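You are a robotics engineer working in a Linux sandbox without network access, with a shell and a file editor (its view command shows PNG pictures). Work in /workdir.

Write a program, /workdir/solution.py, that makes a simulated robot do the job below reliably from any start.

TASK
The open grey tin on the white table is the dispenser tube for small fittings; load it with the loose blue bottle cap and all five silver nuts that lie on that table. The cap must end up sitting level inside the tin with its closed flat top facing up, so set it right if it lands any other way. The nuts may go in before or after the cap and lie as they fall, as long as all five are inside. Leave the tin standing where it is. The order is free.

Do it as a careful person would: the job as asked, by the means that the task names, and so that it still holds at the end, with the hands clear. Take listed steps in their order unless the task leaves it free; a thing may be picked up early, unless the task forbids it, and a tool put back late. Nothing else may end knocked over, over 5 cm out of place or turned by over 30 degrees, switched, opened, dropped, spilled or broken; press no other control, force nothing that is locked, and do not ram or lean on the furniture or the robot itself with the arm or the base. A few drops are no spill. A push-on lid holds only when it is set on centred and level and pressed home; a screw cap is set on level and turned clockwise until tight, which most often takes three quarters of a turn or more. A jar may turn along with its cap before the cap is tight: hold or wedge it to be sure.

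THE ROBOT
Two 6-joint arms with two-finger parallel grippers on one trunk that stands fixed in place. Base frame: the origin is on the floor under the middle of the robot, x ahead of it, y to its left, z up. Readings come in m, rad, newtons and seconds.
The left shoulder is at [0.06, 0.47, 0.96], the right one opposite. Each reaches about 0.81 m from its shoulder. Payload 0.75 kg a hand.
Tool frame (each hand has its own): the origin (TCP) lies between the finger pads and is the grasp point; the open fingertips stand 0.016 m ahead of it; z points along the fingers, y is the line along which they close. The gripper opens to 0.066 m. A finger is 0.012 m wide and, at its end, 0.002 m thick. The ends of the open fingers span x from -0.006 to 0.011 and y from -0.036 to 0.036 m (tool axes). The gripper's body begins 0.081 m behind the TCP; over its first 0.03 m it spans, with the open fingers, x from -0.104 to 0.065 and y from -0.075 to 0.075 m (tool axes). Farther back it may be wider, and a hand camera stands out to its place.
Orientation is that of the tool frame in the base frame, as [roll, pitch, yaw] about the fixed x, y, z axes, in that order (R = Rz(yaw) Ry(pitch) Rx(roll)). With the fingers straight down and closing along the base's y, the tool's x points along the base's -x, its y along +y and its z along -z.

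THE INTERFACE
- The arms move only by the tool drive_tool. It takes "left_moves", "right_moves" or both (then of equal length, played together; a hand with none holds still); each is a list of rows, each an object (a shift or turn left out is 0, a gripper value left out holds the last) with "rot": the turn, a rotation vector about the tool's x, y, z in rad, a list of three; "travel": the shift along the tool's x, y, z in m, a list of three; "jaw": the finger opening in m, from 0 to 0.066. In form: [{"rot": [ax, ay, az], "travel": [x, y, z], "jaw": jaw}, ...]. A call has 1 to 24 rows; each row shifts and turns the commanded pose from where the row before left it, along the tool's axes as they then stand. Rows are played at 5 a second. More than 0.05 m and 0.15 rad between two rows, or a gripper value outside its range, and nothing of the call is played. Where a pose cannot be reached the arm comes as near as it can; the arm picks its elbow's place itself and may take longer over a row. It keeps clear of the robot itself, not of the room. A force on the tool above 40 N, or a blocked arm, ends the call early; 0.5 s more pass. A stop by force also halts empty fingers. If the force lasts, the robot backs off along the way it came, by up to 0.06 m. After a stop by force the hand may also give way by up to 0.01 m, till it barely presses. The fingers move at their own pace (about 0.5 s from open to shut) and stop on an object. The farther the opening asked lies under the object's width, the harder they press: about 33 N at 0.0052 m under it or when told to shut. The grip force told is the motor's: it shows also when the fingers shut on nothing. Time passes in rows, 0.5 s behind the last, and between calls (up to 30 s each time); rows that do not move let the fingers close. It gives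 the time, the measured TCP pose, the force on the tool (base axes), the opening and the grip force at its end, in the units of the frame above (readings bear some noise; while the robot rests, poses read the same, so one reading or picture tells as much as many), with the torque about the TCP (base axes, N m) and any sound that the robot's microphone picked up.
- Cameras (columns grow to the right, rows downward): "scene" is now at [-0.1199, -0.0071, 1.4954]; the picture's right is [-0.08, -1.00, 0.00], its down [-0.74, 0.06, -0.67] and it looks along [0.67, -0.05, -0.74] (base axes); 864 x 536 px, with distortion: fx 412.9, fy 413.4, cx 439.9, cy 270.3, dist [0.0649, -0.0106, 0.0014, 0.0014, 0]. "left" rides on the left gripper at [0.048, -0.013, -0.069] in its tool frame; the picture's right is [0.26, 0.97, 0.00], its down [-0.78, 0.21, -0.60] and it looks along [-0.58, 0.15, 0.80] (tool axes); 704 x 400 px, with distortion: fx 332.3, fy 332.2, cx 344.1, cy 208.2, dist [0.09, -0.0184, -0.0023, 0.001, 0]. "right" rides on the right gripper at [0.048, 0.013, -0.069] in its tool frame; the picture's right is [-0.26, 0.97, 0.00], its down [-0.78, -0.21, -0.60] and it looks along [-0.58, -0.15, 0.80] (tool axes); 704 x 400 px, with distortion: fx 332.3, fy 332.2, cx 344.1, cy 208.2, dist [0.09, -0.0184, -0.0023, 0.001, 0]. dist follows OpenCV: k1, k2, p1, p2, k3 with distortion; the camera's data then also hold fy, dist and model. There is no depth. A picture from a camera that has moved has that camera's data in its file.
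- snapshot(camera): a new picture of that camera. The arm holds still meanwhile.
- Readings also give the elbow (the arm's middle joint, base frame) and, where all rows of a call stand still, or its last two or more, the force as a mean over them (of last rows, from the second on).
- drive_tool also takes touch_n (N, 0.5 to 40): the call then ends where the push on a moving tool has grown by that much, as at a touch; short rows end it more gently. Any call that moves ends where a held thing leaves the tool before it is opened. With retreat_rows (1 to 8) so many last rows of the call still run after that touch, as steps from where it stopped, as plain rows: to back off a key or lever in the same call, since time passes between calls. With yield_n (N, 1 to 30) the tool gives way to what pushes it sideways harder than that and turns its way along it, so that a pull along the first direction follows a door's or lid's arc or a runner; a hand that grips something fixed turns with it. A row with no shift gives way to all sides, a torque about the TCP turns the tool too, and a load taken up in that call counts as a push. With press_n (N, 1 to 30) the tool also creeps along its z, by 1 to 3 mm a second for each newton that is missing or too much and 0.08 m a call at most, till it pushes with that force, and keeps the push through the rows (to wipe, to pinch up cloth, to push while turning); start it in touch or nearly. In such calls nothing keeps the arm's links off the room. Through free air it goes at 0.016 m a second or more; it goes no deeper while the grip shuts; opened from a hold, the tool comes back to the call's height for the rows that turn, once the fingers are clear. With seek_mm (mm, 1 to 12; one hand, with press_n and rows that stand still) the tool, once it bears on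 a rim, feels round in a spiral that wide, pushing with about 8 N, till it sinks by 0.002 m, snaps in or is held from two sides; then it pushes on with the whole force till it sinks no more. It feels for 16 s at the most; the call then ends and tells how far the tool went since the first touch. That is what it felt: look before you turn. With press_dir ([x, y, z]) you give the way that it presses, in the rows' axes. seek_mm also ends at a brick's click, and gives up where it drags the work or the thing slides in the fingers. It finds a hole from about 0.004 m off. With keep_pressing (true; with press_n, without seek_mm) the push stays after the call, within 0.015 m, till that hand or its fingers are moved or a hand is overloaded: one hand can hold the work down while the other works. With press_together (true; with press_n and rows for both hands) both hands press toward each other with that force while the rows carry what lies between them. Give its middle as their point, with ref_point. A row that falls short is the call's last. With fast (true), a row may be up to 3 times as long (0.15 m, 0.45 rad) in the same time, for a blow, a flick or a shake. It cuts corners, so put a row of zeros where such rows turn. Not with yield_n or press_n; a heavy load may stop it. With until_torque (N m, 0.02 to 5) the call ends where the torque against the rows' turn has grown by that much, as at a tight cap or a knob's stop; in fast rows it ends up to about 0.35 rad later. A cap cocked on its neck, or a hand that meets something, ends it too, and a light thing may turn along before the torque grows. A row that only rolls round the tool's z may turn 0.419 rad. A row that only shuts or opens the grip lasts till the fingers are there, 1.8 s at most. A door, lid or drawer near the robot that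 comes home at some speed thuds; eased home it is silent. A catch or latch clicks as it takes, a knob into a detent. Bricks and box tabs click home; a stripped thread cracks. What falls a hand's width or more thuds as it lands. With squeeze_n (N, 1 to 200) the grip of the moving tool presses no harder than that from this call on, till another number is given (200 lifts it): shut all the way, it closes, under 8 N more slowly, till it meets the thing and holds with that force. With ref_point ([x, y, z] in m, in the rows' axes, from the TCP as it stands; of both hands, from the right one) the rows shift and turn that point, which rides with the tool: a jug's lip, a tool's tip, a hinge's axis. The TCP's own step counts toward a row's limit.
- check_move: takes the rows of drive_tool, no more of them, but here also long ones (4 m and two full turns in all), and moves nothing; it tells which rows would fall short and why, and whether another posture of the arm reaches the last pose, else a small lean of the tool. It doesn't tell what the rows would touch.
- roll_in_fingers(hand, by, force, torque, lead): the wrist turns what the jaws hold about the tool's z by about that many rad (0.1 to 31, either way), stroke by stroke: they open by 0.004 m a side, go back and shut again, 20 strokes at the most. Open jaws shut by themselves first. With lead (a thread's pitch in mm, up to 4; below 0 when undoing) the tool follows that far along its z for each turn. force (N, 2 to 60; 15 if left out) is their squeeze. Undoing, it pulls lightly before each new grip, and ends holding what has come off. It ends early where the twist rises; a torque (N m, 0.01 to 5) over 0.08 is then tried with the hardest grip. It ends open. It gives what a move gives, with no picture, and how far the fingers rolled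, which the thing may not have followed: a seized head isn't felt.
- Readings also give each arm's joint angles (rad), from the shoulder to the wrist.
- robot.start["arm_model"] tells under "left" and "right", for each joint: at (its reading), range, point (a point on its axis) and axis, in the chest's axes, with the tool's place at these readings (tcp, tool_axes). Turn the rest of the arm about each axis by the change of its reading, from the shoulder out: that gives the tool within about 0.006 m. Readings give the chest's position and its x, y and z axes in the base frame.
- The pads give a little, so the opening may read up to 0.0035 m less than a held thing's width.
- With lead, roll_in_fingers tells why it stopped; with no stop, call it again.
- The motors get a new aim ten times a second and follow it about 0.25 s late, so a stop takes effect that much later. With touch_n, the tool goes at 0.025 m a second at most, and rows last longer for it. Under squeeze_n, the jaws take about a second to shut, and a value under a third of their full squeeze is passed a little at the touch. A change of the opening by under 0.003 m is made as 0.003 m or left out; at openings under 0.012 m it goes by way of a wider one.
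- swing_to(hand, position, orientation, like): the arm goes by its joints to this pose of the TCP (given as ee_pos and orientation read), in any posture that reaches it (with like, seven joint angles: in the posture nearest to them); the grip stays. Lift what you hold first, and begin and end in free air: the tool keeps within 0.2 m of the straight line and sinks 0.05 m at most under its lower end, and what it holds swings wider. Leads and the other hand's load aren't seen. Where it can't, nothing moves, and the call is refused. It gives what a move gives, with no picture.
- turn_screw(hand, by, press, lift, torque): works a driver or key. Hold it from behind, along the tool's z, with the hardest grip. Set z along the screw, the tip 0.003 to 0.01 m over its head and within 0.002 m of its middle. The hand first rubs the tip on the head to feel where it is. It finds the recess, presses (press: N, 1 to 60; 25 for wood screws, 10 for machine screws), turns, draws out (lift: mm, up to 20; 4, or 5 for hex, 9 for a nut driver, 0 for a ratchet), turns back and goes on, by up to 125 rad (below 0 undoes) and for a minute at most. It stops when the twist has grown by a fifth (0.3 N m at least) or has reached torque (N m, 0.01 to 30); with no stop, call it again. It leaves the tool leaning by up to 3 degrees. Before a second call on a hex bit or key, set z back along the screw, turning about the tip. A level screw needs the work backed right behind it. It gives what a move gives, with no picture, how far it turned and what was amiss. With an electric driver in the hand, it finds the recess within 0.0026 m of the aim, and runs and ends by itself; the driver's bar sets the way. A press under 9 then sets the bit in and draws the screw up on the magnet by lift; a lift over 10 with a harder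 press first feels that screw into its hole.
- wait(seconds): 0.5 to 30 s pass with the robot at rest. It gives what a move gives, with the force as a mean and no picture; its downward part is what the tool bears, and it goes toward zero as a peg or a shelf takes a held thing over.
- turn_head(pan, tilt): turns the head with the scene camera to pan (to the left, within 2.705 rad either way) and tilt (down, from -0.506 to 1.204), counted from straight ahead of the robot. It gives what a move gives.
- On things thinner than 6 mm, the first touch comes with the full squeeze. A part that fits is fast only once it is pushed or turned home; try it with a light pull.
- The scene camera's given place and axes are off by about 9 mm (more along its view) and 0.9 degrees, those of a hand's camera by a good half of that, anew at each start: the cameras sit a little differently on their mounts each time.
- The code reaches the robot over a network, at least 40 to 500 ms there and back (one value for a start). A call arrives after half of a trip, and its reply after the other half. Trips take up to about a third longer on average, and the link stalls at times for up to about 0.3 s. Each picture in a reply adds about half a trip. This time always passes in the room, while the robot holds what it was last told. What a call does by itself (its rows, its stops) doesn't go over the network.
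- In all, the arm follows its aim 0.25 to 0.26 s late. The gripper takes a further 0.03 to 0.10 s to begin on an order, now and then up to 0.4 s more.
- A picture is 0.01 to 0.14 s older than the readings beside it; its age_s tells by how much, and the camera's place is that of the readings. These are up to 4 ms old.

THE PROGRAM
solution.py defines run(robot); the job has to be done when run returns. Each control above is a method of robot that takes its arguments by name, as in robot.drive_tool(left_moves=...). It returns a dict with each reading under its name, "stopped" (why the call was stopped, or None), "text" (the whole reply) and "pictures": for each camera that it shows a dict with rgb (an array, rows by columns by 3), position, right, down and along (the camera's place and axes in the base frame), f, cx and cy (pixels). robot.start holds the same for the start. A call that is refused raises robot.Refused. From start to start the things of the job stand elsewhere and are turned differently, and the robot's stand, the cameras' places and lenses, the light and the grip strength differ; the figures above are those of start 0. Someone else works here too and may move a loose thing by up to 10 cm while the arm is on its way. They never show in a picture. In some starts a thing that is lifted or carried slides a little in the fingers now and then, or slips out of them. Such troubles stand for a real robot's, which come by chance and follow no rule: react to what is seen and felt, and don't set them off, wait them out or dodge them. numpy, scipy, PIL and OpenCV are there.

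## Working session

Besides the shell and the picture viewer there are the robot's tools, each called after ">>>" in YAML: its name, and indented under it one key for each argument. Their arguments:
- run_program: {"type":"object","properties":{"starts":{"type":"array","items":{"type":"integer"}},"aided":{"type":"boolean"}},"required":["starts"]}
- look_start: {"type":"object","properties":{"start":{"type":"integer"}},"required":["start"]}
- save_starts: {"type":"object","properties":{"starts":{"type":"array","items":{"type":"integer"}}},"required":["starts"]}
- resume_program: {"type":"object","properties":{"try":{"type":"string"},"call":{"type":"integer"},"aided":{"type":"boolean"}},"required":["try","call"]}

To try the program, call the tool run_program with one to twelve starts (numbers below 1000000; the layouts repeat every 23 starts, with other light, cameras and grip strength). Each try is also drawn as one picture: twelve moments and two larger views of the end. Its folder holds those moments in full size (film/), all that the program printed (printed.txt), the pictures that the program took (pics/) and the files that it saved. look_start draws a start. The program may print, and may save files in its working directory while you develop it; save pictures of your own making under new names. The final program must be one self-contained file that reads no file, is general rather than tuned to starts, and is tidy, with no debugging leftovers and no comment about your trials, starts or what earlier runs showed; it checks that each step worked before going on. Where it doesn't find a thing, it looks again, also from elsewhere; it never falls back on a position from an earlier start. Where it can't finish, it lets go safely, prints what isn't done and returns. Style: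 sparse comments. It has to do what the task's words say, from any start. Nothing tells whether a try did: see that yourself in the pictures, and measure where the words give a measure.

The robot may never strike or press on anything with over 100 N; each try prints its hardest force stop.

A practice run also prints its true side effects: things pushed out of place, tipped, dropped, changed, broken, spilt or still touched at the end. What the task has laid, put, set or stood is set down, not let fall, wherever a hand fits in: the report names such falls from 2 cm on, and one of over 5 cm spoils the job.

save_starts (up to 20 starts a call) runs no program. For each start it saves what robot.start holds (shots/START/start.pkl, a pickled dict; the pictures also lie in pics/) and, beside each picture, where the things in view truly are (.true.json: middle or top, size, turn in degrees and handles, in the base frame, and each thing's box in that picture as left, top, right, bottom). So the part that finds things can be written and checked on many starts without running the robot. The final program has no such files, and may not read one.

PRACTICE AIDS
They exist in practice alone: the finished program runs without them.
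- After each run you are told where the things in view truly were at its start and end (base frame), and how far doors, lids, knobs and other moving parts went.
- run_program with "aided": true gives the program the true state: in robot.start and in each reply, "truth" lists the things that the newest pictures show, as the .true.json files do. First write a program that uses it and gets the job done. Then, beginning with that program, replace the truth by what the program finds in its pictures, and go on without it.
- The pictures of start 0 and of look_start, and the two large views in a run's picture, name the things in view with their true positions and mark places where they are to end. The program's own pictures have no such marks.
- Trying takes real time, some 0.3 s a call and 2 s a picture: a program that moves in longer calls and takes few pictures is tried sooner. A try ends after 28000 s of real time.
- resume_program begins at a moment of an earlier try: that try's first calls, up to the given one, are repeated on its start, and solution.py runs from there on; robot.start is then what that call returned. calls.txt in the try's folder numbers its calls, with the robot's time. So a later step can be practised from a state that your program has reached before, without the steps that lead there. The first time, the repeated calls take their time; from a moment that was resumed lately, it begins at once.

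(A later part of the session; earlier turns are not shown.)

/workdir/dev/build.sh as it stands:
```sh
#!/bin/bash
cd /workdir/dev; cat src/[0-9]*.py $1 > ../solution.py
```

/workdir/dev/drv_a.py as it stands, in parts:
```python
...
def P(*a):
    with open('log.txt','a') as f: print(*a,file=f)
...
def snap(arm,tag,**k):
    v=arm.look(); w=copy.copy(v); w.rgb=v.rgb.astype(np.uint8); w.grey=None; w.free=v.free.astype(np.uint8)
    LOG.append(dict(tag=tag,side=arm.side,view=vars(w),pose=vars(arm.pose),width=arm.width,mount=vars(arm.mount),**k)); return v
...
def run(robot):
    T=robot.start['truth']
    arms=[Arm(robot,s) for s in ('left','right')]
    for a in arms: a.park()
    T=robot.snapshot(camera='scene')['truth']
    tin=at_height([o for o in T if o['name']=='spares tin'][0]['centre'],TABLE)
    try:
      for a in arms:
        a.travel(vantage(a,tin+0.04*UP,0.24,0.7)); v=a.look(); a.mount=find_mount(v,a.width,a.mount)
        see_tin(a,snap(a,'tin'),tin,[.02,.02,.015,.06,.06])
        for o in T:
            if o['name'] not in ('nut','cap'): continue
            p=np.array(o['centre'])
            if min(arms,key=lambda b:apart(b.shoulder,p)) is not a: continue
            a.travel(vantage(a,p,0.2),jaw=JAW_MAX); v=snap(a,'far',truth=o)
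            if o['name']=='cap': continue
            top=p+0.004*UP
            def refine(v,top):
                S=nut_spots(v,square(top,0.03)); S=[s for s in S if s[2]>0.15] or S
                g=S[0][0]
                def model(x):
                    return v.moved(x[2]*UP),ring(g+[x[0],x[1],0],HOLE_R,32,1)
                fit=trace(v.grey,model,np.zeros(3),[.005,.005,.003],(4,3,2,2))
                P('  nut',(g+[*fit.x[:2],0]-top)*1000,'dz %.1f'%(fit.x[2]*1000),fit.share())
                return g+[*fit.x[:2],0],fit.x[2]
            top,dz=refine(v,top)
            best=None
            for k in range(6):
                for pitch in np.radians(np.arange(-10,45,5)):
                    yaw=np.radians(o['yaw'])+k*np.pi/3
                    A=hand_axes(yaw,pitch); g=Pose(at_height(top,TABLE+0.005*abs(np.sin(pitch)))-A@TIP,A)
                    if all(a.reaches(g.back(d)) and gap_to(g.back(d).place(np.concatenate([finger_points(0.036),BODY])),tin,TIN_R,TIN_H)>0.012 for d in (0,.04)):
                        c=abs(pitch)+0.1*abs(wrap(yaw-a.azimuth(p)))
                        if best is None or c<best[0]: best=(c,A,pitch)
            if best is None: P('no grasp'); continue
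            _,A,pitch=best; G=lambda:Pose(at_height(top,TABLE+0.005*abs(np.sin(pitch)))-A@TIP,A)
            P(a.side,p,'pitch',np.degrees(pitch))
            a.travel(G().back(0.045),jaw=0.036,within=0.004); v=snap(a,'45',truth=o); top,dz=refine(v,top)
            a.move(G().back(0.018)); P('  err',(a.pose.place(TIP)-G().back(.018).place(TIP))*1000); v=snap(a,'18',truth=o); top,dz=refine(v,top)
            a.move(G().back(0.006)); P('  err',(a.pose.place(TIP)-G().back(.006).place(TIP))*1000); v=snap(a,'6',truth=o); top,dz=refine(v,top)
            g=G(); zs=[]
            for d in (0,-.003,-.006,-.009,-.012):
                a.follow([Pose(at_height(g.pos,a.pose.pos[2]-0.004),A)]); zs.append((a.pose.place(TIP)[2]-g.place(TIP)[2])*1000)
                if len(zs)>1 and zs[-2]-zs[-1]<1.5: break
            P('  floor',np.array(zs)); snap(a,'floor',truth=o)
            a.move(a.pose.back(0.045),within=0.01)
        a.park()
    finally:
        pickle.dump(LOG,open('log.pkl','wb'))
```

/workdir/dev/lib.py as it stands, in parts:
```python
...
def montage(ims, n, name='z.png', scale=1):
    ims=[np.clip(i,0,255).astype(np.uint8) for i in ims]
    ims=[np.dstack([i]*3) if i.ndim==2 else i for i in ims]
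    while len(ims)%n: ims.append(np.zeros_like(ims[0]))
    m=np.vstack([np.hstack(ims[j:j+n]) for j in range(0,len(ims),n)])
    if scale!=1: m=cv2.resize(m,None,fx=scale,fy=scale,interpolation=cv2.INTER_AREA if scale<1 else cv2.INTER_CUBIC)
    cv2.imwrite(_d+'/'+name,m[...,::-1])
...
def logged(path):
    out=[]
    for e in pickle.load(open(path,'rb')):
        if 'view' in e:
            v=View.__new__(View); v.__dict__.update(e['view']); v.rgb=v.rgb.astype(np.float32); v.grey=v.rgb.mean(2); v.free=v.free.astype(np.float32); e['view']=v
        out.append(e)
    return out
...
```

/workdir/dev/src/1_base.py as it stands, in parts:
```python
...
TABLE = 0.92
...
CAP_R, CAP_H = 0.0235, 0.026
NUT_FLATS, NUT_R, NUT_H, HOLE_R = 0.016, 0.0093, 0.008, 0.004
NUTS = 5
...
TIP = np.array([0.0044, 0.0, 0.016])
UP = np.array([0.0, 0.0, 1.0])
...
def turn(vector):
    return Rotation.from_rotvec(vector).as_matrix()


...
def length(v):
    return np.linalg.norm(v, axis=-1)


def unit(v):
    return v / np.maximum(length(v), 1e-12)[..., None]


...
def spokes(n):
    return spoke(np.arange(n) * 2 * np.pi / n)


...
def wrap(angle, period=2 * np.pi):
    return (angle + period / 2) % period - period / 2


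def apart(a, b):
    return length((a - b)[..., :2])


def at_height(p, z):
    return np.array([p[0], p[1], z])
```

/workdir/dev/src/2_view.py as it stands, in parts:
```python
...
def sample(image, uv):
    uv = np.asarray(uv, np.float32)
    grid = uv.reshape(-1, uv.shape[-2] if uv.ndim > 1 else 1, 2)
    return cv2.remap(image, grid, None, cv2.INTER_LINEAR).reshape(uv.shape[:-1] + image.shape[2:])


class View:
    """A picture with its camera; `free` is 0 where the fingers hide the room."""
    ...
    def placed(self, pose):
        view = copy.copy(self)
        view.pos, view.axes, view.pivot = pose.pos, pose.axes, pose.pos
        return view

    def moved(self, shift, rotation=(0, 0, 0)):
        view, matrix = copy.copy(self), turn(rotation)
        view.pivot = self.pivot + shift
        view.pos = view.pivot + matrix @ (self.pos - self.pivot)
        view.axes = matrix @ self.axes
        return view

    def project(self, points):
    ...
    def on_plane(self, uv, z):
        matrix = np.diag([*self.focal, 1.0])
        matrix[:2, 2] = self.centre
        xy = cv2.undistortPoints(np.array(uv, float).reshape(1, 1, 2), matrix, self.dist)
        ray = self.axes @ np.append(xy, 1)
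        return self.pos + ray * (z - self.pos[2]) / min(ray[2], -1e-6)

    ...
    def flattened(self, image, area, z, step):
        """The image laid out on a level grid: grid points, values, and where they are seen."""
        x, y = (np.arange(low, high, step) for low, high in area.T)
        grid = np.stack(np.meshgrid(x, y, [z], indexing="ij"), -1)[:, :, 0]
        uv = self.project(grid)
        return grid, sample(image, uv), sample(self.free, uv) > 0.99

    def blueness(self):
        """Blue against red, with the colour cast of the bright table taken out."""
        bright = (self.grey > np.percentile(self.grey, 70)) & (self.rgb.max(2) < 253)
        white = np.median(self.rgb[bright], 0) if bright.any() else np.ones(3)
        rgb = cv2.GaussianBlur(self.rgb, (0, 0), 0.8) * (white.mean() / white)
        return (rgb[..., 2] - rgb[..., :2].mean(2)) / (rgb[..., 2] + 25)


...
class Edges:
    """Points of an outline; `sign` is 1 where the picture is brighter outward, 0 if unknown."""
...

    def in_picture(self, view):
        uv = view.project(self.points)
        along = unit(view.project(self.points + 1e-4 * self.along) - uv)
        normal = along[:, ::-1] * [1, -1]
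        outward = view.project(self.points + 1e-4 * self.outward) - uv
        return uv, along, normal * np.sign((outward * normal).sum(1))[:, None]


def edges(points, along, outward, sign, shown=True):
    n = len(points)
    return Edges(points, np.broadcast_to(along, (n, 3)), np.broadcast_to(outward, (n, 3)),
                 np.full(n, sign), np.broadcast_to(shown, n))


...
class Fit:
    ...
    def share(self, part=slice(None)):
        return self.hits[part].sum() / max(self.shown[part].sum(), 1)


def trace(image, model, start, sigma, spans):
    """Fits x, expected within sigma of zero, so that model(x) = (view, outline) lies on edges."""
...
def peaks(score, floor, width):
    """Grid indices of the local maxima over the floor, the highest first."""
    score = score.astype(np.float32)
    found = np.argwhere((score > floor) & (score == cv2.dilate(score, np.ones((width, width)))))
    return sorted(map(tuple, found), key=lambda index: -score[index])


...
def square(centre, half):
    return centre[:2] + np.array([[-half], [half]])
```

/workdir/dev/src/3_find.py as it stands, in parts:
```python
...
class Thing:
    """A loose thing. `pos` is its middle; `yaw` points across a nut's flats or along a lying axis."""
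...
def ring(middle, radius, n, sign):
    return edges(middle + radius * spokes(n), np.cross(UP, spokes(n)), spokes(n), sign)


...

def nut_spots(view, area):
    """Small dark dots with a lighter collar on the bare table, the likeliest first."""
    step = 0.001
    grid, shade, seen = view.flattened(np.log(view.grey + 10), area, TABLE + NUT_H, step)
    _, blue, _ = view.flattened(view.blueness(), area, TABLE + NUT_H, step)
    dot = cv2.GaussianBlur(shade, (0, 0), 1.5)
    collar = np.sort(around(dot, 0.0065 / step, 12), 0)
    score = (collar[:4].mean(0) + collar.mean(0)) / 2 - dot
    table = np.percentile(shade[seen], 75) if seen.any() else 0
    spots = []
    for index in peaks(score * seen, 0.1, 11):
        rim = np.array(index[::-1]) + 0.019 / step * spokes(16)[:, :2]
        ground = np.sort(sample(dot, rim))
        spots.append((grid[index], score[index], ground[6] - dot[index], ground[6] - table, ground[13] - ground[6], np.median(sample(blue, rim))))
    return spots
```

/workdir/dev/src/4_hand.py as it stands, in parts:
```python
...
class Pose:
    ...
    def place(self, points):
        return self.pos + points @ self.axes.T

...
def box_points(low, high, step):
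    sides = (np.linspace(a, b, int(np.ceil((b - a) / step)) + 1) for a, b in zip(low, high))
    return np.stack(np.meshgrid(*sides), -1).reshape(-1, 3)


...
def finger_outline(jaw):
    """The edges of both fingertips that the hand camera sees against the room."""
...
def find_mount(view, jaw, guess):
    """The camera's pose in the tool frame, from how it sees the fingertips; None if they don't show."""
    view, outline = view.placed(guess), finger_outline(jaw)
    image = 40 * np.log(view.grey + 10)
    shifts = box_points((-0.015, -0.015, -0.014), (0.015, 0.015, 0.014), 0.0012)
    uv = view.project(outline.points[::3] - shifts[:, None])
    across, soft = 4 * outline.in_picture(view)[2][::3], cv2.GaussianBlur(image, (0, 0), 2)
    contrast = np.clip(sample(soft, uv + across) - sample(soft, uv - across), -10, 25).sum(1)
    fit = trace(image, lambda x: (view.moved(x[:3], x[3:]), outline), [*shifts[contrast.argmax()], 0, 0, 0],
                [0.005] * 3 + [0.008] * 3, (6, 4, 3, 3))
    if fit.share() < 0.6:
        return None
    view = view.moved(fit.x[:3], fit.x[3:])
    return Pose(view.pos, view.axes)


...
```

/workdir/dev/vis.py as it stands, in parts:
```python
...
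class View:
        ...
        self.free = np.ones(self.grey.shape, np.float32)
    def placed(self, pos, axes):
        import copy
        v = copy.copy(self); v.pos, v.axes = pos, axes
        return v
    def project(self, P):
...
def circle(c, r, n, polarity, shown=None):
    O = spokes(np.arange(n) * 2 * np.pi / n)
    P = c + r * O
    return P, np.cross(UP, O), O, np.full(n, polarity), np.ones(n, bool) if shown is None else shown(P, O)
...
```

```bash
cd /workdir/dev; python - <<'E'
p='src/4_hand.py'; s=open(p).read()
s=s.replace('''    view, outline = view.placed(guess), finger_outline(jaw)
''','''    view, outline = view.placed(guess), finger_outline(jaw)
    view.free = np.ones_like(view.grey)
''').replace("fit.share() < 0.6","fit.share() < 0.85")
open(p,'w').write(s)
p='drv_a.py'; s=open(p).read()
s=s.replace("a.mount=find_mount(v,a.width,a.mount)","a.mount=find_mount(v,a.width,a.mount) or find_mount(View(robot.start['pictures'][a.side]),0.066,a.mount)")
s=s.replace("                g=S[0][0]\n","                if not S: return None,None\n                g=S[0][0]\n")
s=s.replace("top,dz=refine(v,top)\n","top,dz=refine(v,top)\n            if top is None: continue\n")
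s=s.replace("P('  floor',np.array(zs)); snap(a,'floor',truth=o)","P('  floor',np.array(zs)); snap(a,'floor',truth=o,floor=zs[-1])")
open(p,'w').write(s)
E
./build.sh drv_a.py
```

```text
(no output)
```

>>> run_program:
  starts: [1,2,4,5,13,16]
  aided: true

```text
start 1: the program ran to its end; ended at 84 s after 70 calls; force stops 0; side effects: none; picture: runs/008_start1/film.png
truly, at the start (base frame, m): cap middle [0.44, 0.106, 0.933], turned -90.0 degrees; nut middle [0.318, 0.112, 0.924], turned -13.0 degrees; spares tin middle [0.378, -0.012, 0.96], turned 163.0 degrees; nut middle [0.554, -0.137, 0.924], turned -70.0 degrees; nut middle [0.423, -0.225, 0.924], turned 161.0 degrees; nut middle [0.348, 0.191, 0.924], turned 46.0 degrees; nut middle [0.416, -0.28, 0.924], turned 4.0 degrees; square adapter plate middle [0.573, -0.431, 0.929], turned -92.0 degrees; front dock contact block middle [0.56, -0.79, 0.984], slid to -0.0 (shut 0.0, open 0.003)
truly, at the end (base frame, m): cap middle [0.44, 0.106, 0.933], turned -90.0 degrees; nut middle [0.378, 0.086, 0.924], turned -28.0 degrees; spares tin middle [0.378, -0.012, 0.96], turned 163.0 degrees; nut middle [0.554, -0.137, 0.924], turned -70.0 degrees; nut middle [0.423, -0.225, 0.924], turned 161.0 degrees; nut middle [0.348, 0.191, 0.924], turned 46.0 degrees; nut middle [0.416, -0.28, 0.924], turned 4.0 degrees; square adapter plate middle [0.573, -0.431, 0.929], turned -92.0 degrees
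truly, parts that move: front dock contact block slides from 0 (shut) to 3 (open) mm: -0 at the start, -0 to -0 on the way, -0 at the end; corner dock lock pin slides from 0 (shut) to 26 (open) mm: 0 at the start, 0 to 0 on the way, 0 at the end; corner dock contact block slides from 0 (shut) to 3 (open) mm: 2 at the start, 2 to 2 on the way, 2 at the end

start 2: the program ran to its end; ended at 81 s after 79 calls; force stops 0; side effects: none; picture: runs/008_start2/film.png
truly, at the start (base frame, m): cap middle [0.54, 0.136, 0.933], turned -90.0 degrees; nut middle [0.41, -0.01, 0.924], turned -101.0 degrees; spares tin middle [0.416, 0.072, 0.96], turned -88.0 degrees; nut middle [0.579, -0.159, 0.924], turned -81.0 degrees; nut middle [0.524, -0.219, 0.924], turned 43.0 degrees; nut middle [0.48, 0.315, 0.924], turned -143.0 degrees; nut middle [0.46, -0.315, 0.924], turned -88.0 degrees
truly, at the end (base frame, m): cap middle [0.54, 0.136, 0.933], turned -90.0 degrees; nut middle [0.41, -0.01, 0.924], turned -101.0 degrees; spares tin middle [0.416, 0.072, 0.96], turned -88.0 degrees; nut middle [0.579, -0.159, 0.924], turned -81.0 degrees; nut middle [0.524, -0.219, 0.924], turned 43.0 degrees; nut middle [0.48, 0.315, 0.924], turned -143.0 degrees; nut middle [0.46, -0.315, 0.924], turned -88.0 degrees; front dock contact block middle [0.66, -0.591, 0.984], slid to -0.0 (shut 0.0, open 0.003); front dock lock pin middle [0.642, -0.681, 0.985], slid to 0.0 (shut 0.0, open 0.026); square adapter plate middle [0.673, -0.401, 0.929], turned -92.0 degrees
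truly, parts that move: front dock lock pin slides from 0 (shut) to 26 (open) mm: 0 at the start, 0 to 0 on the way, 0 at the end; front dock contact block slides from 0 (shut) to 3 (open) mm: -0 at the start, -0 to -0 on the way, -0 at the end; corner dock lock pin slides from 0 (shut) to 26 (open) mm: 0 at the start, 0 to 0 on the way, 0 at the end; corner dock contact block slides from 0 (shut) to 3 (open) mm: 2 at the start, 2 to 2 on the way, 2 at the end

start 4: the program ran to its end; ended at 92 s after 87 calls; force stops 0; side effects: none; picture: runs/008_start4/film.png
truly, at the start (base frame, m): cap middle [0.49, 0.035, 0.933], turned -90.0 degrees; tin top [0.359, -0.109, 0.924], turned 3.0 degrees; nut middle [0.372, 0.122, 0.924], turned -137.0 degrees; spares tin middle [0.359, -0.109, 0.96], turned 3.0 degrees; nut middle [0.529, -0.19, 0.924], turned 128.0 degrees; nut middle [0.401, -0.241, 0.924], turned -138.0 degrees; nut middle [0.341, -0.012, 0.924], turned 36.0 degrees; nut middle [0.563, -0.336, 0.924], turned -153.0 degrees
truly, at the end (base frame, m): cap middle [0.49, 0.035, 0.933], turned -90.0 degrees; nut middle [0.372, 0.122, 0.924], turned -137.0 degrees; spares tin middle [0.359, -0.109, 0.96], turned 3.0 degrees; nut middle [0.529, -0.19, 0.924], turned 128.0 degrees; nut middle [0.401, -0.241, 0.924], turned -138.0 degrees; nut middle [0.341, -0.012, 0.924], turned 36.0 degrees; nut middle [0.563, -0.336, 0.924], turned -153.0 degrees; square adapter plate middle [0.623, -0.502, 0.929], turned -92.0 degrees
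truly, parts that move: front dock contact block slides from 0 (shut) to 3 (open) mm: -0 at the start, -0 to -0 on the way, -0 at the end; corner dock lock pin slides from 0 (shut) to 26 (open) mm: 0 at the start, 0 to 0 on the way, 0 at the end; corner dock contact block slides from 0 (shut) to 3 (open) mm: 2 at the start, 2 to 2 on the way, 2 at the end

start 5: the program ran to its end; ended at 92 s after 89 calls; force stops 0; side effects: none; picture: runs/008_start5/film.png
truly, at the start (base frame, m): cap middle [0.54, 0.154, 0.933], turned -90.0 degrees; nut middle [0.546, 0.202, 0.924], turned 44.0 degrees; spares tin middle [0.439, 0.038, 0.96], turned -78.0 degrees; nut middle [0.601, -0.133, 0.924], turned 90.0 degrees; nut middle [0.484, -0.051, 0.924], turned 95.0 degrees; nut middle [0.499, 0.201, 0.924], turned -6.0 degrees; nut middle [0.553, -0.211, 0.924], turned -54.0 degrees; square adapter plate middle [0.673, -0.383, 0.929], turned -92.0 degrees
truly, at the end (base frame, m): cap middle [0.539, 0.149, 0.933], turned -89.0 degrees; nut middle [0.546, 0.202, 0.924], turned 44.0 degrees; spares tin middle [0.439, 0.038, 0.96], turned -78.0 degrees; nut middle [0.601, -0.133, 0.924], turned 90.0 degrees; nut middle [0.484, -0.051, 0.924], turned 95.0 degrees; nut middle [0.499, 0.201, 0.924], turned -6.0 degrees; nut middle [0.553, -0.211, 0.924], turned -54.0 degrees
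truly, parts that move: corner dock lock pin slides from 0 (shut) to 26 (open) mm: 0 at the start, 0 to 0 on the way, 0 at the end; corner dock contact block slides from 0 (shut) to 3 (open) mm: 2 at the start, 2 to 2 on the way, 2 at the end

start 13: the program ran to its end; ended at 90 s after 82 calls; force stops 0; side effects: none; picture: runs/008_start13/film.png
truly, at the start (base frame, m): cap middle [0.44, 0.197, 0.933], turned -90.0 degrees; tin top [0.361, 0.035, 0.924], turned -12.0 degrees; nut middle [0.426, 0.276, 0.924], turned 48.0 degrees; spares tin middle [0.361, 0.035, 0.96], turned -12.0 degrees; nut middle [0.488, -0.123, 0.924], turned 73.0 degrees; nut middle [0.31, -0.074, 0.924], turned 74.0 degrees; nut middle [0.346, 0.171, 0.924], turned -86.0 degrees; nut middle [0.4, -0.097, 0.924], turned -64.0 degrees; square adapter plate middle [0.573, -0.34, 0.929], turned -92.0 degrees; front dock contact block middle [0.56, -0.69, 0.984], slid to -0.0 (shut 0.0, open 0.003); front dock lock pin middle [0.542, -0.78, 0.985], slid to 0.0 (shut 0.0, open 0.026)
truly, at the end (base frame, m): cap middle [0.44, 0.197, 0.933], turned -90.0 degrees; nut middle [0.426, 0.276, 0.924], turned 48.0 degrees; spares tin middle [0.361, 0.035, 0.96], turned -12.0 degrees; nut middle [0.46, -0.167, 0.924], turned 80.0 degrees; nut middle [0.31, -0.074, 0.924], turned 74.0 degrees; nut middle [0.346, 0.171, 0.924], turned -86.0 degrees; nut middle [0.4, -0.097, 0.924], turned -64.0 degrees; square adapter plate middle [0.573, -0.34, 0.929], turned -92.0 degrees; front dock lock pin middle [0.542, -0.78, 0.985], slid to 0.0 (shut 0.0, open 0.026)
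truly, parts that move: front dock contact block slides from 0 (shut) to 3 (open) mm: -0 at the start, -0 to -0 on the way, -0 at the end; front dock lock pin slides from 0 (shut) to 26 (open) mm: 0 at the start, 0 to 0 on the way, 0 at the end; corner dock lock pin slides from 0 (shut) to 26 (open) mm: 0 at the start, 0 to 0 on the way, 0 at the end

start 16: the program ran to its end; ended at 115 s after 85 calls; force stops 0; side effects: none; picture: runs/008_start16/film.png
truly, at the start (base frame, m): cap middle [0.54, 0.121, 0.933], turned -90.0 degrees; nut middle [0.42, 0.055, 0.924], turned -161.0 degrees; spares tin middle [0.518, 0.003, 0.96], turned -90.0 degrees; nut middle [0.651, -0.214, 0.924], turned -11.0 degrees; nut middle [0.492, -0.254, 0.924], turned -158.0 degrees; nut middle [0.441, 0.274, 0.924], turned 118.0 degrees; nut middle [0.414, -0.264, 0.924], turned 83.0 degrees
truly, at the end (base frame, m): cap middle [0.54, 0.121, 0.933], turned -90.0 degrees; nut middle [0.42, 0.055, 0.924], turned -161.0 degrees; spares tin middle [0.518, 0.003, 0.96], turned -90.0 degrees; nut middle [0.651, -0.214, 0.924], turned -11.0 degrees; nut middle [0.492, -0.254, 0.924], turned -158.0 degrees; nut middle [0.441, 0.274, 0.924], turned 118.0 degrees; nut middle [0.414, -0.264, 0.924], turned 83.0 degrees; front dock contact block middle [0.66, -0.591, 0.984], slid to -0.0 (shut 0.0, open 0.003); front dock lock pin middle [0.642, -0.681, 0.985], slid to 0.0 (shut 0.0, open 0.026); square adapter plate middle [0.673, -0.416, 0.929], turned -92.0 degrees
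truly, parts that move: front dock contact block slides from 0 (shut) to 3 (open) mm: -0 at the start, -0 to -0 on the way, -0 at the end; front dock lock pin slides from 0 (shut) to 26 (open) mm: 0 at the start, 0 to 0 on the way, 0 at the end; corner dock lock pin slides from 0 (shut) to 26 (open) mm: 0 at the start, 0 to 0 on the way, 0 at the end
```

```bash
cd /workdir; for s in 1 2 4 5 13 16; do echo == $s; grep -v err runs/008_start$s/log.txt | awk '/nut/{printf "%s ", $(NF-1); next} {print}' ; done; cd dev; python - <<'E'
from lib import *
ims=[]
for st in (1,2,4,5,13,16):
  L=[e for e in logged(f'../runs/008_start{st}/log.pkl') if e['tag']=='18']
  for e in L[:5]:
    v=e['view']; P=Pose(**e['pose']); tip=P.place(TIP+[0,0,0.018]); p=at_height(tip,TABLE+.006)
    d=length(p-v.pos); uv=v.project(p); n=int(0.017*332/d)*2+1
    ims.append(cv2.resize(cv2.getRectSubPix(v.rgb.astype(np.uint8),(n,n),tuple(map(float,uv))),(230,230),interpolation=cv2.INTER_CUBIC))
montage(ims,7)
E
```

```text
== 1
tin [-3.6 -6.3  0. ] dz 1.8 [1.4 1.9] 0.9895833333333334 96
-1.7 left [0.3 0.1 0.9] pitch 0.0
-5.0 -1.7 left [0.3 0.2 0.9] pitch 0.0
-5.0 -5.7 -5.3   floor [2.3 1.6]
tin [-3.3  7.6  0. ] dz 2.0 [1.  1.5] 0.9270833333333334 96
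-0.1 right [ 0.6 -0.1  0.9] pitch 20.0
-4.2 -5.3 -4.9   floor [2.6 2. ]
-1.3 right [ 0.4 -0.2  0.9] pitch 0.0
-4.0 -4.5 -4.4   floor [2.5 1. ]
-1.3 right [ 0.4 -0.3  0.9] pitch 0.0
-4.7 -5.5 -5.7   floor [2.5 1.4]
== 2
tin [ 0.6 -1.1  0. ] dz 2.1 [-0.5  0.6] 1.0 96
-0.7 left [0.5 0.3 0.9] pitch 0.0
-4.2 -4.4 -4.6   floor [2.1 2.1]
tin [-2.5  1.6  0. ] dz -0.4 [-1.2 -1. ] 0.9583333333333334 96
-0.7 right [ 0.4 -0.   0.9] pitch 14.999999999999998
-5.4 -6.1 -6.3   floor [2.3 2.1]
0.0 right [ 0.6 -0.2  0.9] pitch 20.0
-4.3 -4.5 -4.3   floor [1.2 0.9]
-0.9 right [ 0.5 -0.2  0.9] pitch 0.0
-5.0 -0.0 -5.0   floor [2.6 0.4 0.4]
-1.7 right [ 0.5 -0.3  0.9] pitch 0.0
-5.0 -0.5 0.4   floor [ 1.2 -0.1]
== 4
tin [ 0.  -5.4  0. ] dz 7.8 [-2.7  3.5] 1.0 96
-1.4 left [0.4 0.1 0.9] pitch 0.0
-4.5 -7.2 -7.3   floor [5.5 5.5]
tin [-3.3  5.5  0. ] dz 0.4 [-1.8  1.2] 0.84375 96
-1.3 right [ 0.5 -0.2  0.9] pitch 5.0
-5.6 -6.3 -5.8   floor [1.8 1.7]
-1.7 right [ 0.4 -0.2  0.9] pitch 0.0
-5.1 -5.2 -5.0   floor [3.3 1.2 1.1]
-1.1 right [ 0.3 -0.   0.9] pitch 0.0
-6.3 -6.8 -5.8   floor [1.9 1.8]
-1.6 right [ 0.6 -0.3  0.9] pitch 0.0
-5.2 -5.5 -4.2   floor [2.  1.3]
== 5
tin [3.2 3.7 0. ] dz 3.3 [-1.9  0. ] 0.8958333333333334 96
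-1.4 left [0.5 0.2 0.9] pitch 10.0
-5.3 -5.9 -5.9   floor [2.8 2.9]
-1.8 left [0.5 0.2 0.9] pitch 0.0
-5.8 -7.3 -7.1   floor [5. 4.]
tin [-3.8  6.3  0. ] dz 1.6 [1.4 1.8] 0.9791666666666666 96
0.9 right [ 0.6 -0.1  0.9] pitch 25.0
-1.9 -2.7 -3.1   floor [3.7 1.6 1.7]
0.8 right [ 0.5 -0.1  0.9] pitch 25.0
-4.2 -3.2 -2.6   floor [3.4 0.3 0.2]
0.7 right [ 0.6 -0.2  0.9] pitch 10.0
-3.5 -3.8 -4.1   floor [2.1 1.9]
== 13
tin [ 9.3 12.7  0. ] dz 4.4 [-2.7 -1.1] 0.9875 80
-2.1 left [0.4 0.3 0.9] pitch 0.0
-5.2 -6.7 -6.9   floor [5.5 5.5]
-1.9 left [0.3 0.2 0.9] pitch 0.0
-5.5 -7.7 -8.2   floor [6. 6.]
tin [ 7.2 -3.4  0. ] dz 7.9 [5.4 2.9] 0.9222222222222223 90
-0.5 right [ 0.5 -0.1  0.9] pitch 10.0
-4.2 -1.0 right [ 0.3 -0.1  0.9] pitch 0.0
-5.0 -3.5 -0.5   floor [6.4 6.9]
-1.1 right [ 0.4 -0.1  0.9] pitch 0.0
-5.0 -7.4 -8.0   floor [7.5 7.4]
== 16
tin [1.  0.6 0. ] dz 0.7 [-2.5  1. ] 1.0 96
-1.5 left [0.4 0.1 0.9] pitch 10.0
-4.7 -4.3 -4.0   floor [ 2.1 -0.8 -0.7]
-1.7 left [0.4 0.3 0.9] pitch 0.0
-5.5 -5.6 -4.7   floor [0.4 0.3]
tin [ 3.7 -4.3  0. ] dz 5.6 [2.  0.5] 1.0 96
-0.7 right [ 0.7 -0.2  0.9] pitch 29.999999999999996
-2.1 -2.6 -2.2   floor [1.1 0.9]
-0.9 right [ 0.5 -0.3  0.9] pitch 0.0
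-3.8 -7.0 -0.5   floor [5.1 5.1]
-1.5 right [ 0.4 -0.3  0.9] pitch 0.0
-4.2 -1.5 -0.6   floor [5.  5.1]
```

View /workdir/dev/z.png

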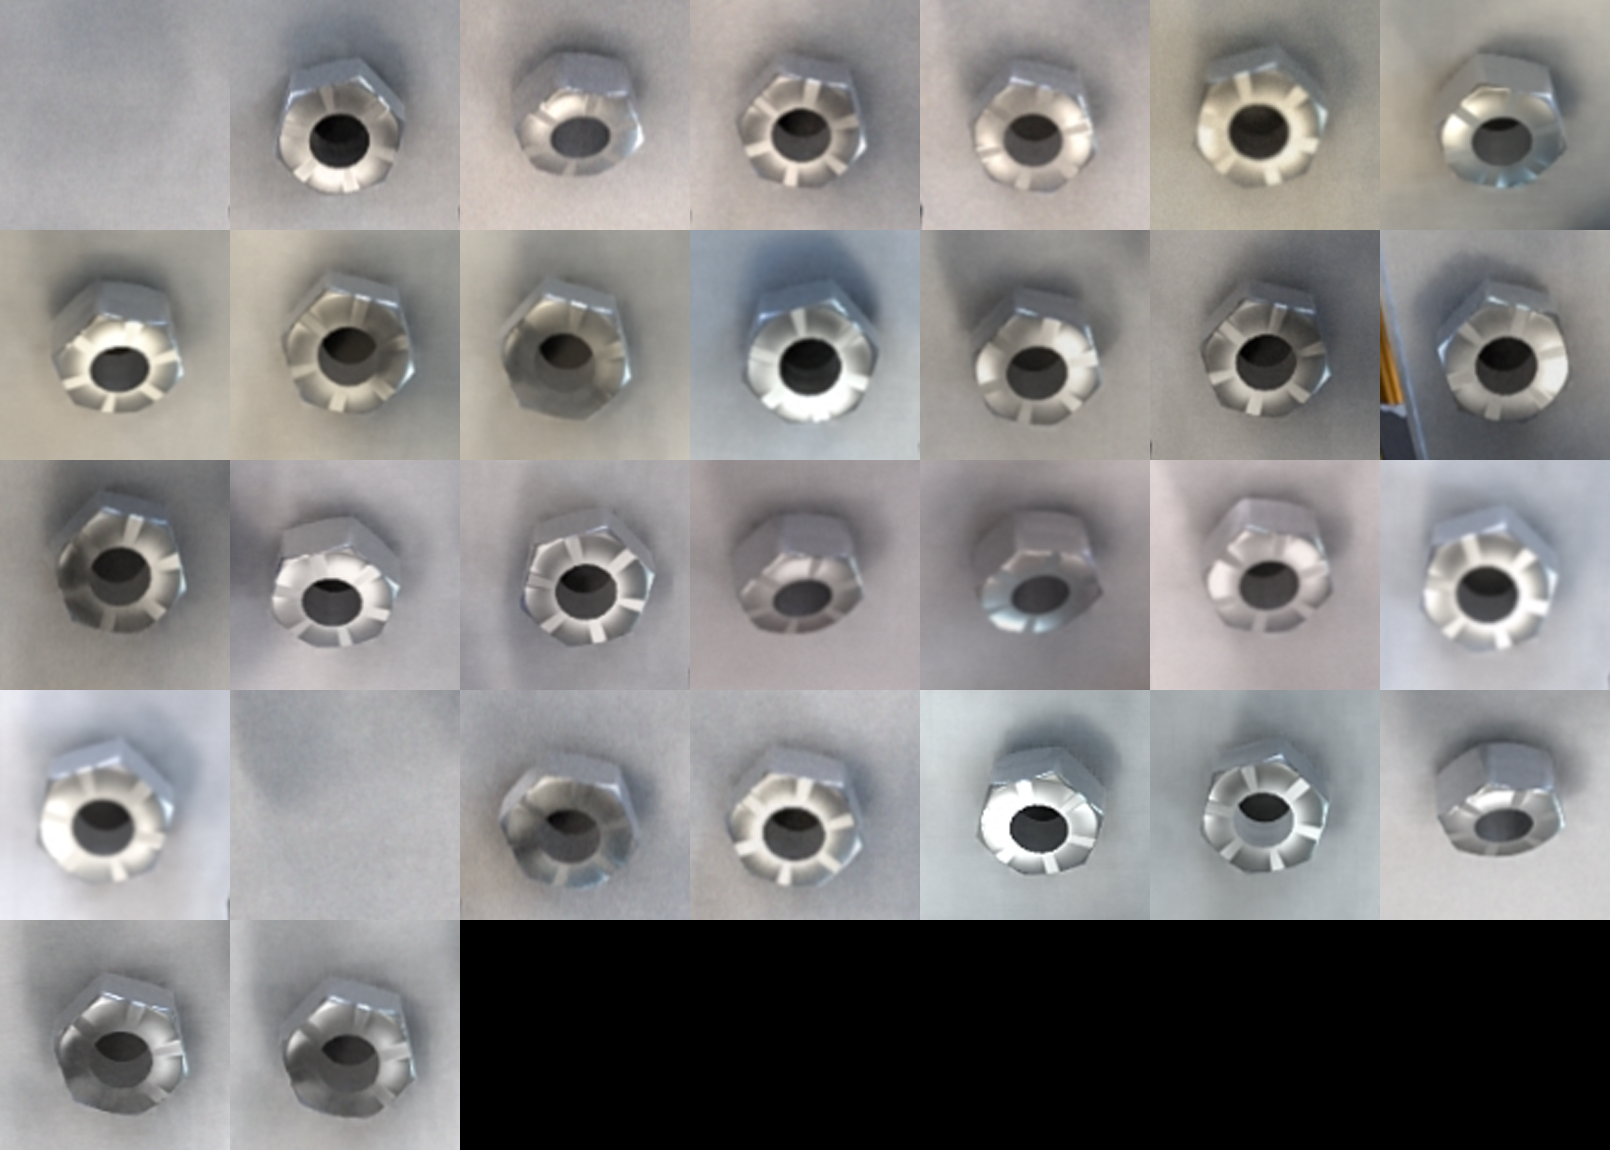

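```bash
cd /workdir/dev; python - <<'E'
p='src/3_find.py'; s=open(p).read()
i=s.index('def nut_spots')
s=s[:i]+'''def nut_spots(view, area):
    """Nut-sized busy patches on the smooth table, as (place, strength), the strongest first."""
    step = 0.001
    grid, shade, seen = view.flattened(np.log(view.grey + 20), area, TABLE + NUT_H / 2, step)
    _, blue, _ = view.flattened(view.blueness(), area, TABLE + NUT_H / 2, step)
    detail = abs(cv2.GaussianBlur(shade, (0, 0), 1.2) - cv2.GaussianBlur(shade, (0, 0), 3.5))
    seen = cv2.erode(seen.astype(np.uint8), np.ones((9, 9)))
    busy = cv2.GaussianBlur(detail * seen, (0, 0), 4)
    table = np.percentile(shade[seen > 0], 75) if seen.any() else 0
    spots = []
    for index in peaks(busy * seen, 0.015, 17):
        collar = np.array(index[::-1]) + 0.021 / step * spokes(16)[:, :2]
        strength = busy[index] - 2 * np.percentile(sample(busy, collar), 65)
        ground = np.percentile(sample(shade, collar), 60) - table
        if strength > 0.005:
            spots.append((grid[index], strength, ground, np.median(sample(blue, collar))))
    return sorted(spots, key=lambda spot: -spot[1])


HOLE, FLATS = slice(0, 32), slice(32, None)


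def nut_outline(toward):
    """A nut's hole and silhouette in its own frame (z its axis, x across flats), seen from `toward`."""
    face = np.sign(toward[2]) * UP
    outline = ring(NUT_H / 2 * face, HOLE_R, HOLE.stop, 0)
    outline.shown[:] = abs(toward[2]) > 0.3
    normals = spokes(6)
    facing = normals @ toward > 0
    for k, normal in enumerate(normals):
        along = np.cross(UP, normal)
        points = NUT_FLATS / 2 * normal + np.linspace(-0.0037, 0.0037, 7)[:, None] * along
        rise = (NUT_H / 2 - 0.58 * (length(points) - 0.0076))[:, None] * face
        outline += edges(points + (-rise if facing[k] else rise), along, normal, 0)
        if facing[k] != facing[k - 1]:
            corner = NUT_FLATS / 2 * normal - NUT_R / 2 * along
            outline += edges(corner + np.linspace(-0.002, 0.002, 5)[:, None] * UP, UP, corner, 0, abs(toward[2]) < 0.85)
    return outline


def nut_axes(lie, yaw):
    return turn(yaw * UP) @ (np.eye(3) if lie == "flat" else turn([0, np.pi / 2, 0]))


def fit_nut(view, guess, reach, height_sigma):
    """The nut within reach of the guess, and the camera's height error that its size shows."""
    image = 60 * np.log(view.grey + 20)
    scale = view.focal[0] / length(guess - view.pos)
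    soft = cv2.GaussianBlur(image, (0, 0), max(0.7, 0.0004 * scale))
    slope = np.dstack(np.gradient(soft)[::-1]) * max(1, 0.0006 * scale)
    shifts = box_points((-reach, -reach, 0), (reach, reach, 0), 0.0006)
    matches = []
    for lie, z, yaws in (("flat", NUT_H / 2, range(0, 60, 10)), ("side", NUT_FLATS / 2, range(0, 180, 12))):
        middle = view.on_plane(view.project(guess), TABLE + z)
        slides = view.project(middle + shifts) - view.project(middle)
        for yaw in np.radians(yaws):
            axes = nut_axes(lie, yaw)
            shape = nut_outline(unit(view.pos - middle) @ axes)
            uv, along, normal = shape.placed(middle, axes).in_picture(view)
            g = sample(slope, uv[shape.shown] + slides[:, None])
            across, lengthwise = (abs((g * way[shape.shown]).sum(2)) for way in (normal, along))
            score = np.tanh((across - lengthwise) / 2).mean(1)
            matches.append((score.max(), lie, yaw, middle + shifts[score.argmax()], shape))
    score, lie, yaw, middle, shape = max(matches, key=lambda match: match[0])
    ray = (view.pos - middle) / (view.pos - middle)[2]

    def model(x):
        place = middle + [x[0], x[1], 0] - x[2] * (ray - UP)
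        return view.moved(x[2] * UP), shape.placed(place, nut_axes(lie, yaw + x[3]))

    fit = trace(image, model, np.zeros(4), [0.002, 0.002, height_sigma, 0.1], (3, 2.5, 2, 2))
    pos = middle + [*fit.x[:2], 0] - fit.x[2] * (ray - UP)
    other = max(m[0] for m in matches if m[1] != lie)
    return Thing("nut", pos, lie, yaw + fit.x[3], score), fit.x[2], fit, other, model


'''
open(p,'w').write(s)
p='src/2_view.py'; s=open(p).read()
s=s.replace('''    def in_picture(self, view):''','''    def placed(self, pos, axes):
        return Edges(pos + self.points @ axes.T, self.along @ axes.T, self.outward @ axes.T, self.sign, self.shown)

    def in_picture(self, view):''')
s=s.replace("np.full(n, sign), np.broadcast_to(shown, n))","np.full(n, sign), np.full(n, shown))")
open(p,'w').write(s)
p='src/1_base.py'; s=open(p).read()
s=s.replace("0.016, 0.0093, 0.008, 0.004","0.016, 0.0092, 0.008, 0.0041")
open(p,'w').write(s)
E
cat > t8.py <<'E'
from lib import *
import time
ims=[]; E=[]
for st in (1,2,4,5,13,16):
  L=logged(f'../runs/008_start{st}/log.pkl')
  for i,e in enumerate(L):
    if e['tag']!='far' or e['truth']['name']!='nut': continue
    if i+4>=len(L) or L[i+4]['tag']!='floor': continue
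    floor=L[i+4]['floor']; p=np.array(e['truth']['centre']); out=''
    row=[]
    for k in range(4):
        v=L[i+k]['view']; t=time.time()
        if k==0:
            S=nut_spots(v,square(p,0.05)); p=min(S,key=lambda s:apart(s[0],p))[0]
        n,dz,fit,other,model=fit_nut(v,p,0.004 if k==0 else 0.008,0.005); p=n.pos
        dy=np.degrees(wrap(n.yaw-np.radians(e['truth']['yaw']),np.pi/3))
        out+=' | %s %.2f/%.2f h%.2f f%.2f y%3.0f z%5.1f'%(n.lie[0],n.score,other,fit.share(HOLE),fit.share(FLATS),dy,dz*1000+floor)
        row.append(dz*1000+floor)
        if k in (0,2) and len(ims)<40:
            w,o=model(fit.x); c=np.round(w.project(n.pos)); m=int(0.016*332/length(n.pos-v.pos))*2+1; z=200/m
            im=cv2.resize(cv2.getRectSubPix(v.rgb.astype(np.uint8),(m,m),tuple(map(float,c))),(200,200),interpolation=cv2.INTER_CUBIC)
            for u,h,sh in zip(w.project(o.points),fit.hits,o.shown):
                if sh: cv2.circle(im,tuple(int(round(a)) for a in (u-c+m/2)*z-.5),1,(0,255,0) if h else (255,0,0),-1)
            ims.append(im)
    E.append(row); print(st,out,'%.1fs'%(time.time()-t))
print(np.mean(E,0),np.std(E,0))
montage(ims,8)
E
python t8.py
```

```text
1  | f 0.83/0.59 h1.00 f0.76 y-25 z  2.5 | f 0.88/0.65 h1.00 f0.60 y-26 z -1.2 | f 0.81/0.55 h1.00 f0.57 y  6 z -0.8 | f 0.79/0.55 h1.00 f0.52 y  7 z -0.8 0.1s
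1  | f 0.74/0.59 h1.00 f0.40 y  9 z  5.6 | f 0.64/0.56 h1.00 f0.23 y 13 z -0.3 | f 0.74/0.57 h1.00 f0.56 y 25 z -2.5 | f 0.86/0.58 h1.00 f0.81 y-26 z -2.4 0.1s
1  | f 0.89/0.65 h1.00 f0.81 y 29 z  4.3 | f 0.76/0.57 h1.00 f0.33 y 29 z -0.3 | f 0.62/0.55 h1.00 f0.43 y-11 z -0.7 | f 0.73/0.55 h1.00 f0.74 y-23 z -2.6 0.1s
1  | f 0.91/0.43 h1.00 f0.98 y-26 z  3.2 | f 0.83/0.61 h1.00 f0.40 y-25 z -0.6 | f 0.74/0.56 h1.00 f0.40 y-22 z -1.4 | f 0.76/0.53 h1.00 f0.69 y-27 z -3.3 0.1s
2  | f 0.90/0.43 h1.00 f0.83 y-28 z  2.4 | f 0.80/0.58 h1.00 f0.21 y-26 z  3.1 | f 0.71/0.56 h1.00 f0.31 y  5 z  1.9 | f 0.74/0.63 h1.00 f0.31 y  5 z  1.0 0.1s
2  | f 0.78/0.55 h1.00 f0.29 y  9 z  5.5 | f 0.66/0.54 h1.00 f0.13 y-21 z -2.1 | f 0.70/0.50 h1.00 f0.60 y 28 z -2.8 | f 0.79/0.54 h1.00 f0.65 y-29 z -3.2 0.1s
2  | f 0.73/0.64 h1.00 f0.29 y -6 z  6.3 | f 0.65/0.58 h1.00 f0.21 y  2 z -0.6 | f 0.67/0.55 h1.00 f0.50 y-24 z -2.6 | f 0.74/0.62 h1.00 f0.35 y-12 z -1.5 0.1s
2  | f 0.85/0.55 h1.00 f0.29 y 25 z  4.1 | f 0.79/0.56 h1.00 f0.36 y 10 z -2.3 | f 0.63/0.58 h0.88 f0.36 y-15 z -2.5 | f 0.65/0.56 h0.88 f0.76 y-28 z -4.0 0.1s
2  | f 0.95/0.47 h1.00 f0.88 y-29 z  1.2 | f 0.78/0.55 h1.00 f0.45 y-19 z -2.3 | f 0.77/0.54 h0.72 f0.38 y  9 z -3.0 | f 0.74/0.58 h0.97 f0.64 y 30 z -4.2 0.1s
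4  | f 0.81/0.44 h1.00 f0.83 y 30 z  0.4 | f 0.84/0.65 h1.00 f0.57 y 18 z  0.5 | f 0.78/0.61 h1.00 f0.45 y -2 z  0.2 | f 0.80/0.57 h1.00 f0.50 y -2 z  0.5 0.1s
4  | f 0.75/0.66 h1.00 f0.38 y  2 z  5.1 | f 0.74/0.60 h1.00 f0.38 y-18 z -1.9 | f 0.67/0.60 h1.00 f0.31 y  5 z -2.4 | f 0.72/0.59 h1.00 f0.76 y-28 z -3.2 0.1s
4  | f 0.84/0.49 h1.00 f0.86 y 28 z  3.2 | f 0.71/0.59 h1.00 f0.45 y -6 z -1.5 | f 0.64/0.54 h1.00 f0.40 y-14 z -1.5 | f 0.70/0.54 h1.00 f0.38 y  9 z -1.5 0.1s
4  | f 0.71/0.67 h1.00 f0.45 y  5 z  5.7 | f 0.85/0.61 h1.00 f0.48 y-23 z -2.8 | f 0.83/0.62 h1.00 f0.48 y -6 z -2.4 | f 0.84/0.69 h1.00 f0.79 y-29 z -2.8 0.1s
4  | f 0.86/0.59 h1.00 f0.40 y-25 z  4.6 | f 0.71/0.67 h1.00 f0.38 y  0 z -1.8 | f 0.73/0.57 h0.94 f0.38 y 14 z -1.9 | f 0.70/0.54 h0.72 f0.81 y-28 z -2.7 0.1s
5  | f 0.72/0.59 h1.00 f0.54 y 17 z  3.9 | f 0.68/0.64 h1.00 f0.33 y 20 z -1.2 | f 0.73/0.48 h1.00 f0.71 y-29 z -2.4 | f 0.80/0.60 h1.00 f0.67 y 30 z -2.7 0.1s
5  | f 0.78/0.65 h1.00 f0.45 y -2 z  4.2 | f 0.73/0.57 h1.00 f0.48 y 26 z -0.9 | f 0.72/0.52 h1.00 f0.40 y 26 z -1.9 | f 0.66/0.45 h1.00 f0.67 y-24 z -1.5 0.1s
5  | f 0.69/0.62 h0.72 f0.56 y-21 z  1.0 | f 0.79/0.52 h1.00 f0.40 y-24 z  0.6 | f 0.82/0.51 h1.00 f0.62 y-23 z -0.9 | f 0.93/0.55 h1.00 f0.77 y-28 z -1.3 0.1s
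5  | f 0.60/0.59 h0.66 f0.31 y 16 z  0.7 | f 0.62/0.55 h1.00 f0.31 y-26 z -2.6 | f 0.77/0.52 h1.00 f0.46 y-27 z -1.9 | f 0.85/0.50 h1.00 f0.52 y-28 z -1.7 0.1s
5  | f 0.63/0.55 h0.94 f0.31 y 17 z  3.1 | f 0.75/0.56 h1.00 f0.45 y-26 z -0.2 | f 0.65/0.56 h1.00 f0.35 y-20 z -0.3 | f 0.71/0.57 h0.88 f0.75 y-26 z -2.3 0.1s
13  | f 0.73/0.45 h1.00 f0.26 y-18 z  6.1 | f 0.73/0.50 h1.00 f0.36 y  2 z  4.0 | f 0.67/0.56 h1.00 f0.07 y-18 z  2.2 | f 0.62/0.60 h1.00 f0.12 y-30 z  1.5 0.1s
13  | f 0.76/0.46 h1.00 f0.36 y 18 z  5.4 | f 0.76/0.61 h1.00 f0.24 y-23 z  3.3 | f 0.68/0.60 h1.00 f0.21 y -4 z  0.8 | f 0.70/0.57 h1.00 f0.26 y-20 z  0.3 0.1s
13  | f 0.78/0.54 h1.00 f0.67 y-25 z  2.7 | f 0.66/0.56 h1.00 f0.38 y 17 z  0.8 | f 0.55/0.52 h0.88 f0.31 y  7 z -1.2 | s 0.52/0.48 h0.38 f0.21 y-28 z  5.8 0.1s
13  | f 0.79/0.60 h1.00 f0.60 y-28 z  3.4 | f 0.70/0.59 h1.00 f0.24 y-25 z  4.2 | f 0.64/0.60 h1.00 f0.21 y  5 z  1.6 | f 0.67/0.54 h1.00 f0.26 y  6 z  1.1 0.1s
16  | f 0.81/0.60 h1.00 f0.52 y-20 z -2.1 | f 0.70/0.62 h1.00 f0.43 y  6 z -3.8 | f 0.70/0.49 h1.00 f0.58 y-27 z -3.4 | f 0.73/0.55 h1.00 f0.63 y-30 z -3.4 0.1s
16  | f 0.84/0.47 h1.00 f0.74 y 24 z -0.5 | f 0.74/0.57 h1.00 f0.52 y 25 z -4.2 | f 0.61/0.50 h0.91 f0.31 y  2 z -4.0 | f 0.54/0.42 h0.81 f0.76 y 30 z -4.5 0.1s
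16  | f 0.79/0.67 h1.00 f0.79 y 23 z -4.6 | f 0.82/0.53 h1.00 f0.44 y 12 z -1.4 | f 0.86/0.58 h1.00 f0.73 y 29 z -1.3 | f 0.87/0.64 h1.00 f0.73 y 24 z -1.0 0.1s
16  | f 0.86/0.48 h1.00 f0.83 y 28 z -1.0 | f 0.73/0.61 h1.00 f0.29 y  4 z -3.4 | f 0.67/0.66 h0.91 f0.40 y-14 z -2.9 | f 0.59/0.52 h0.75 f0.67 y 23 z -3.5 0.1s
16  | f 0.92/0.51 h1.00 f0.86 y-14 z  0.7 | f 0.74/0.63 h1.00 f0.36 y 28 z -3.6 | f 0.61/0.57 h0.78 f0.48 y-21 z -3.5 | f 0.57/0.54 h0.72 f0.40 y-18 z -4.6 0.1s
[ 2.8 -0.8 -1.5 -1.7] [2.6 2.2 1.6 2.2]
```

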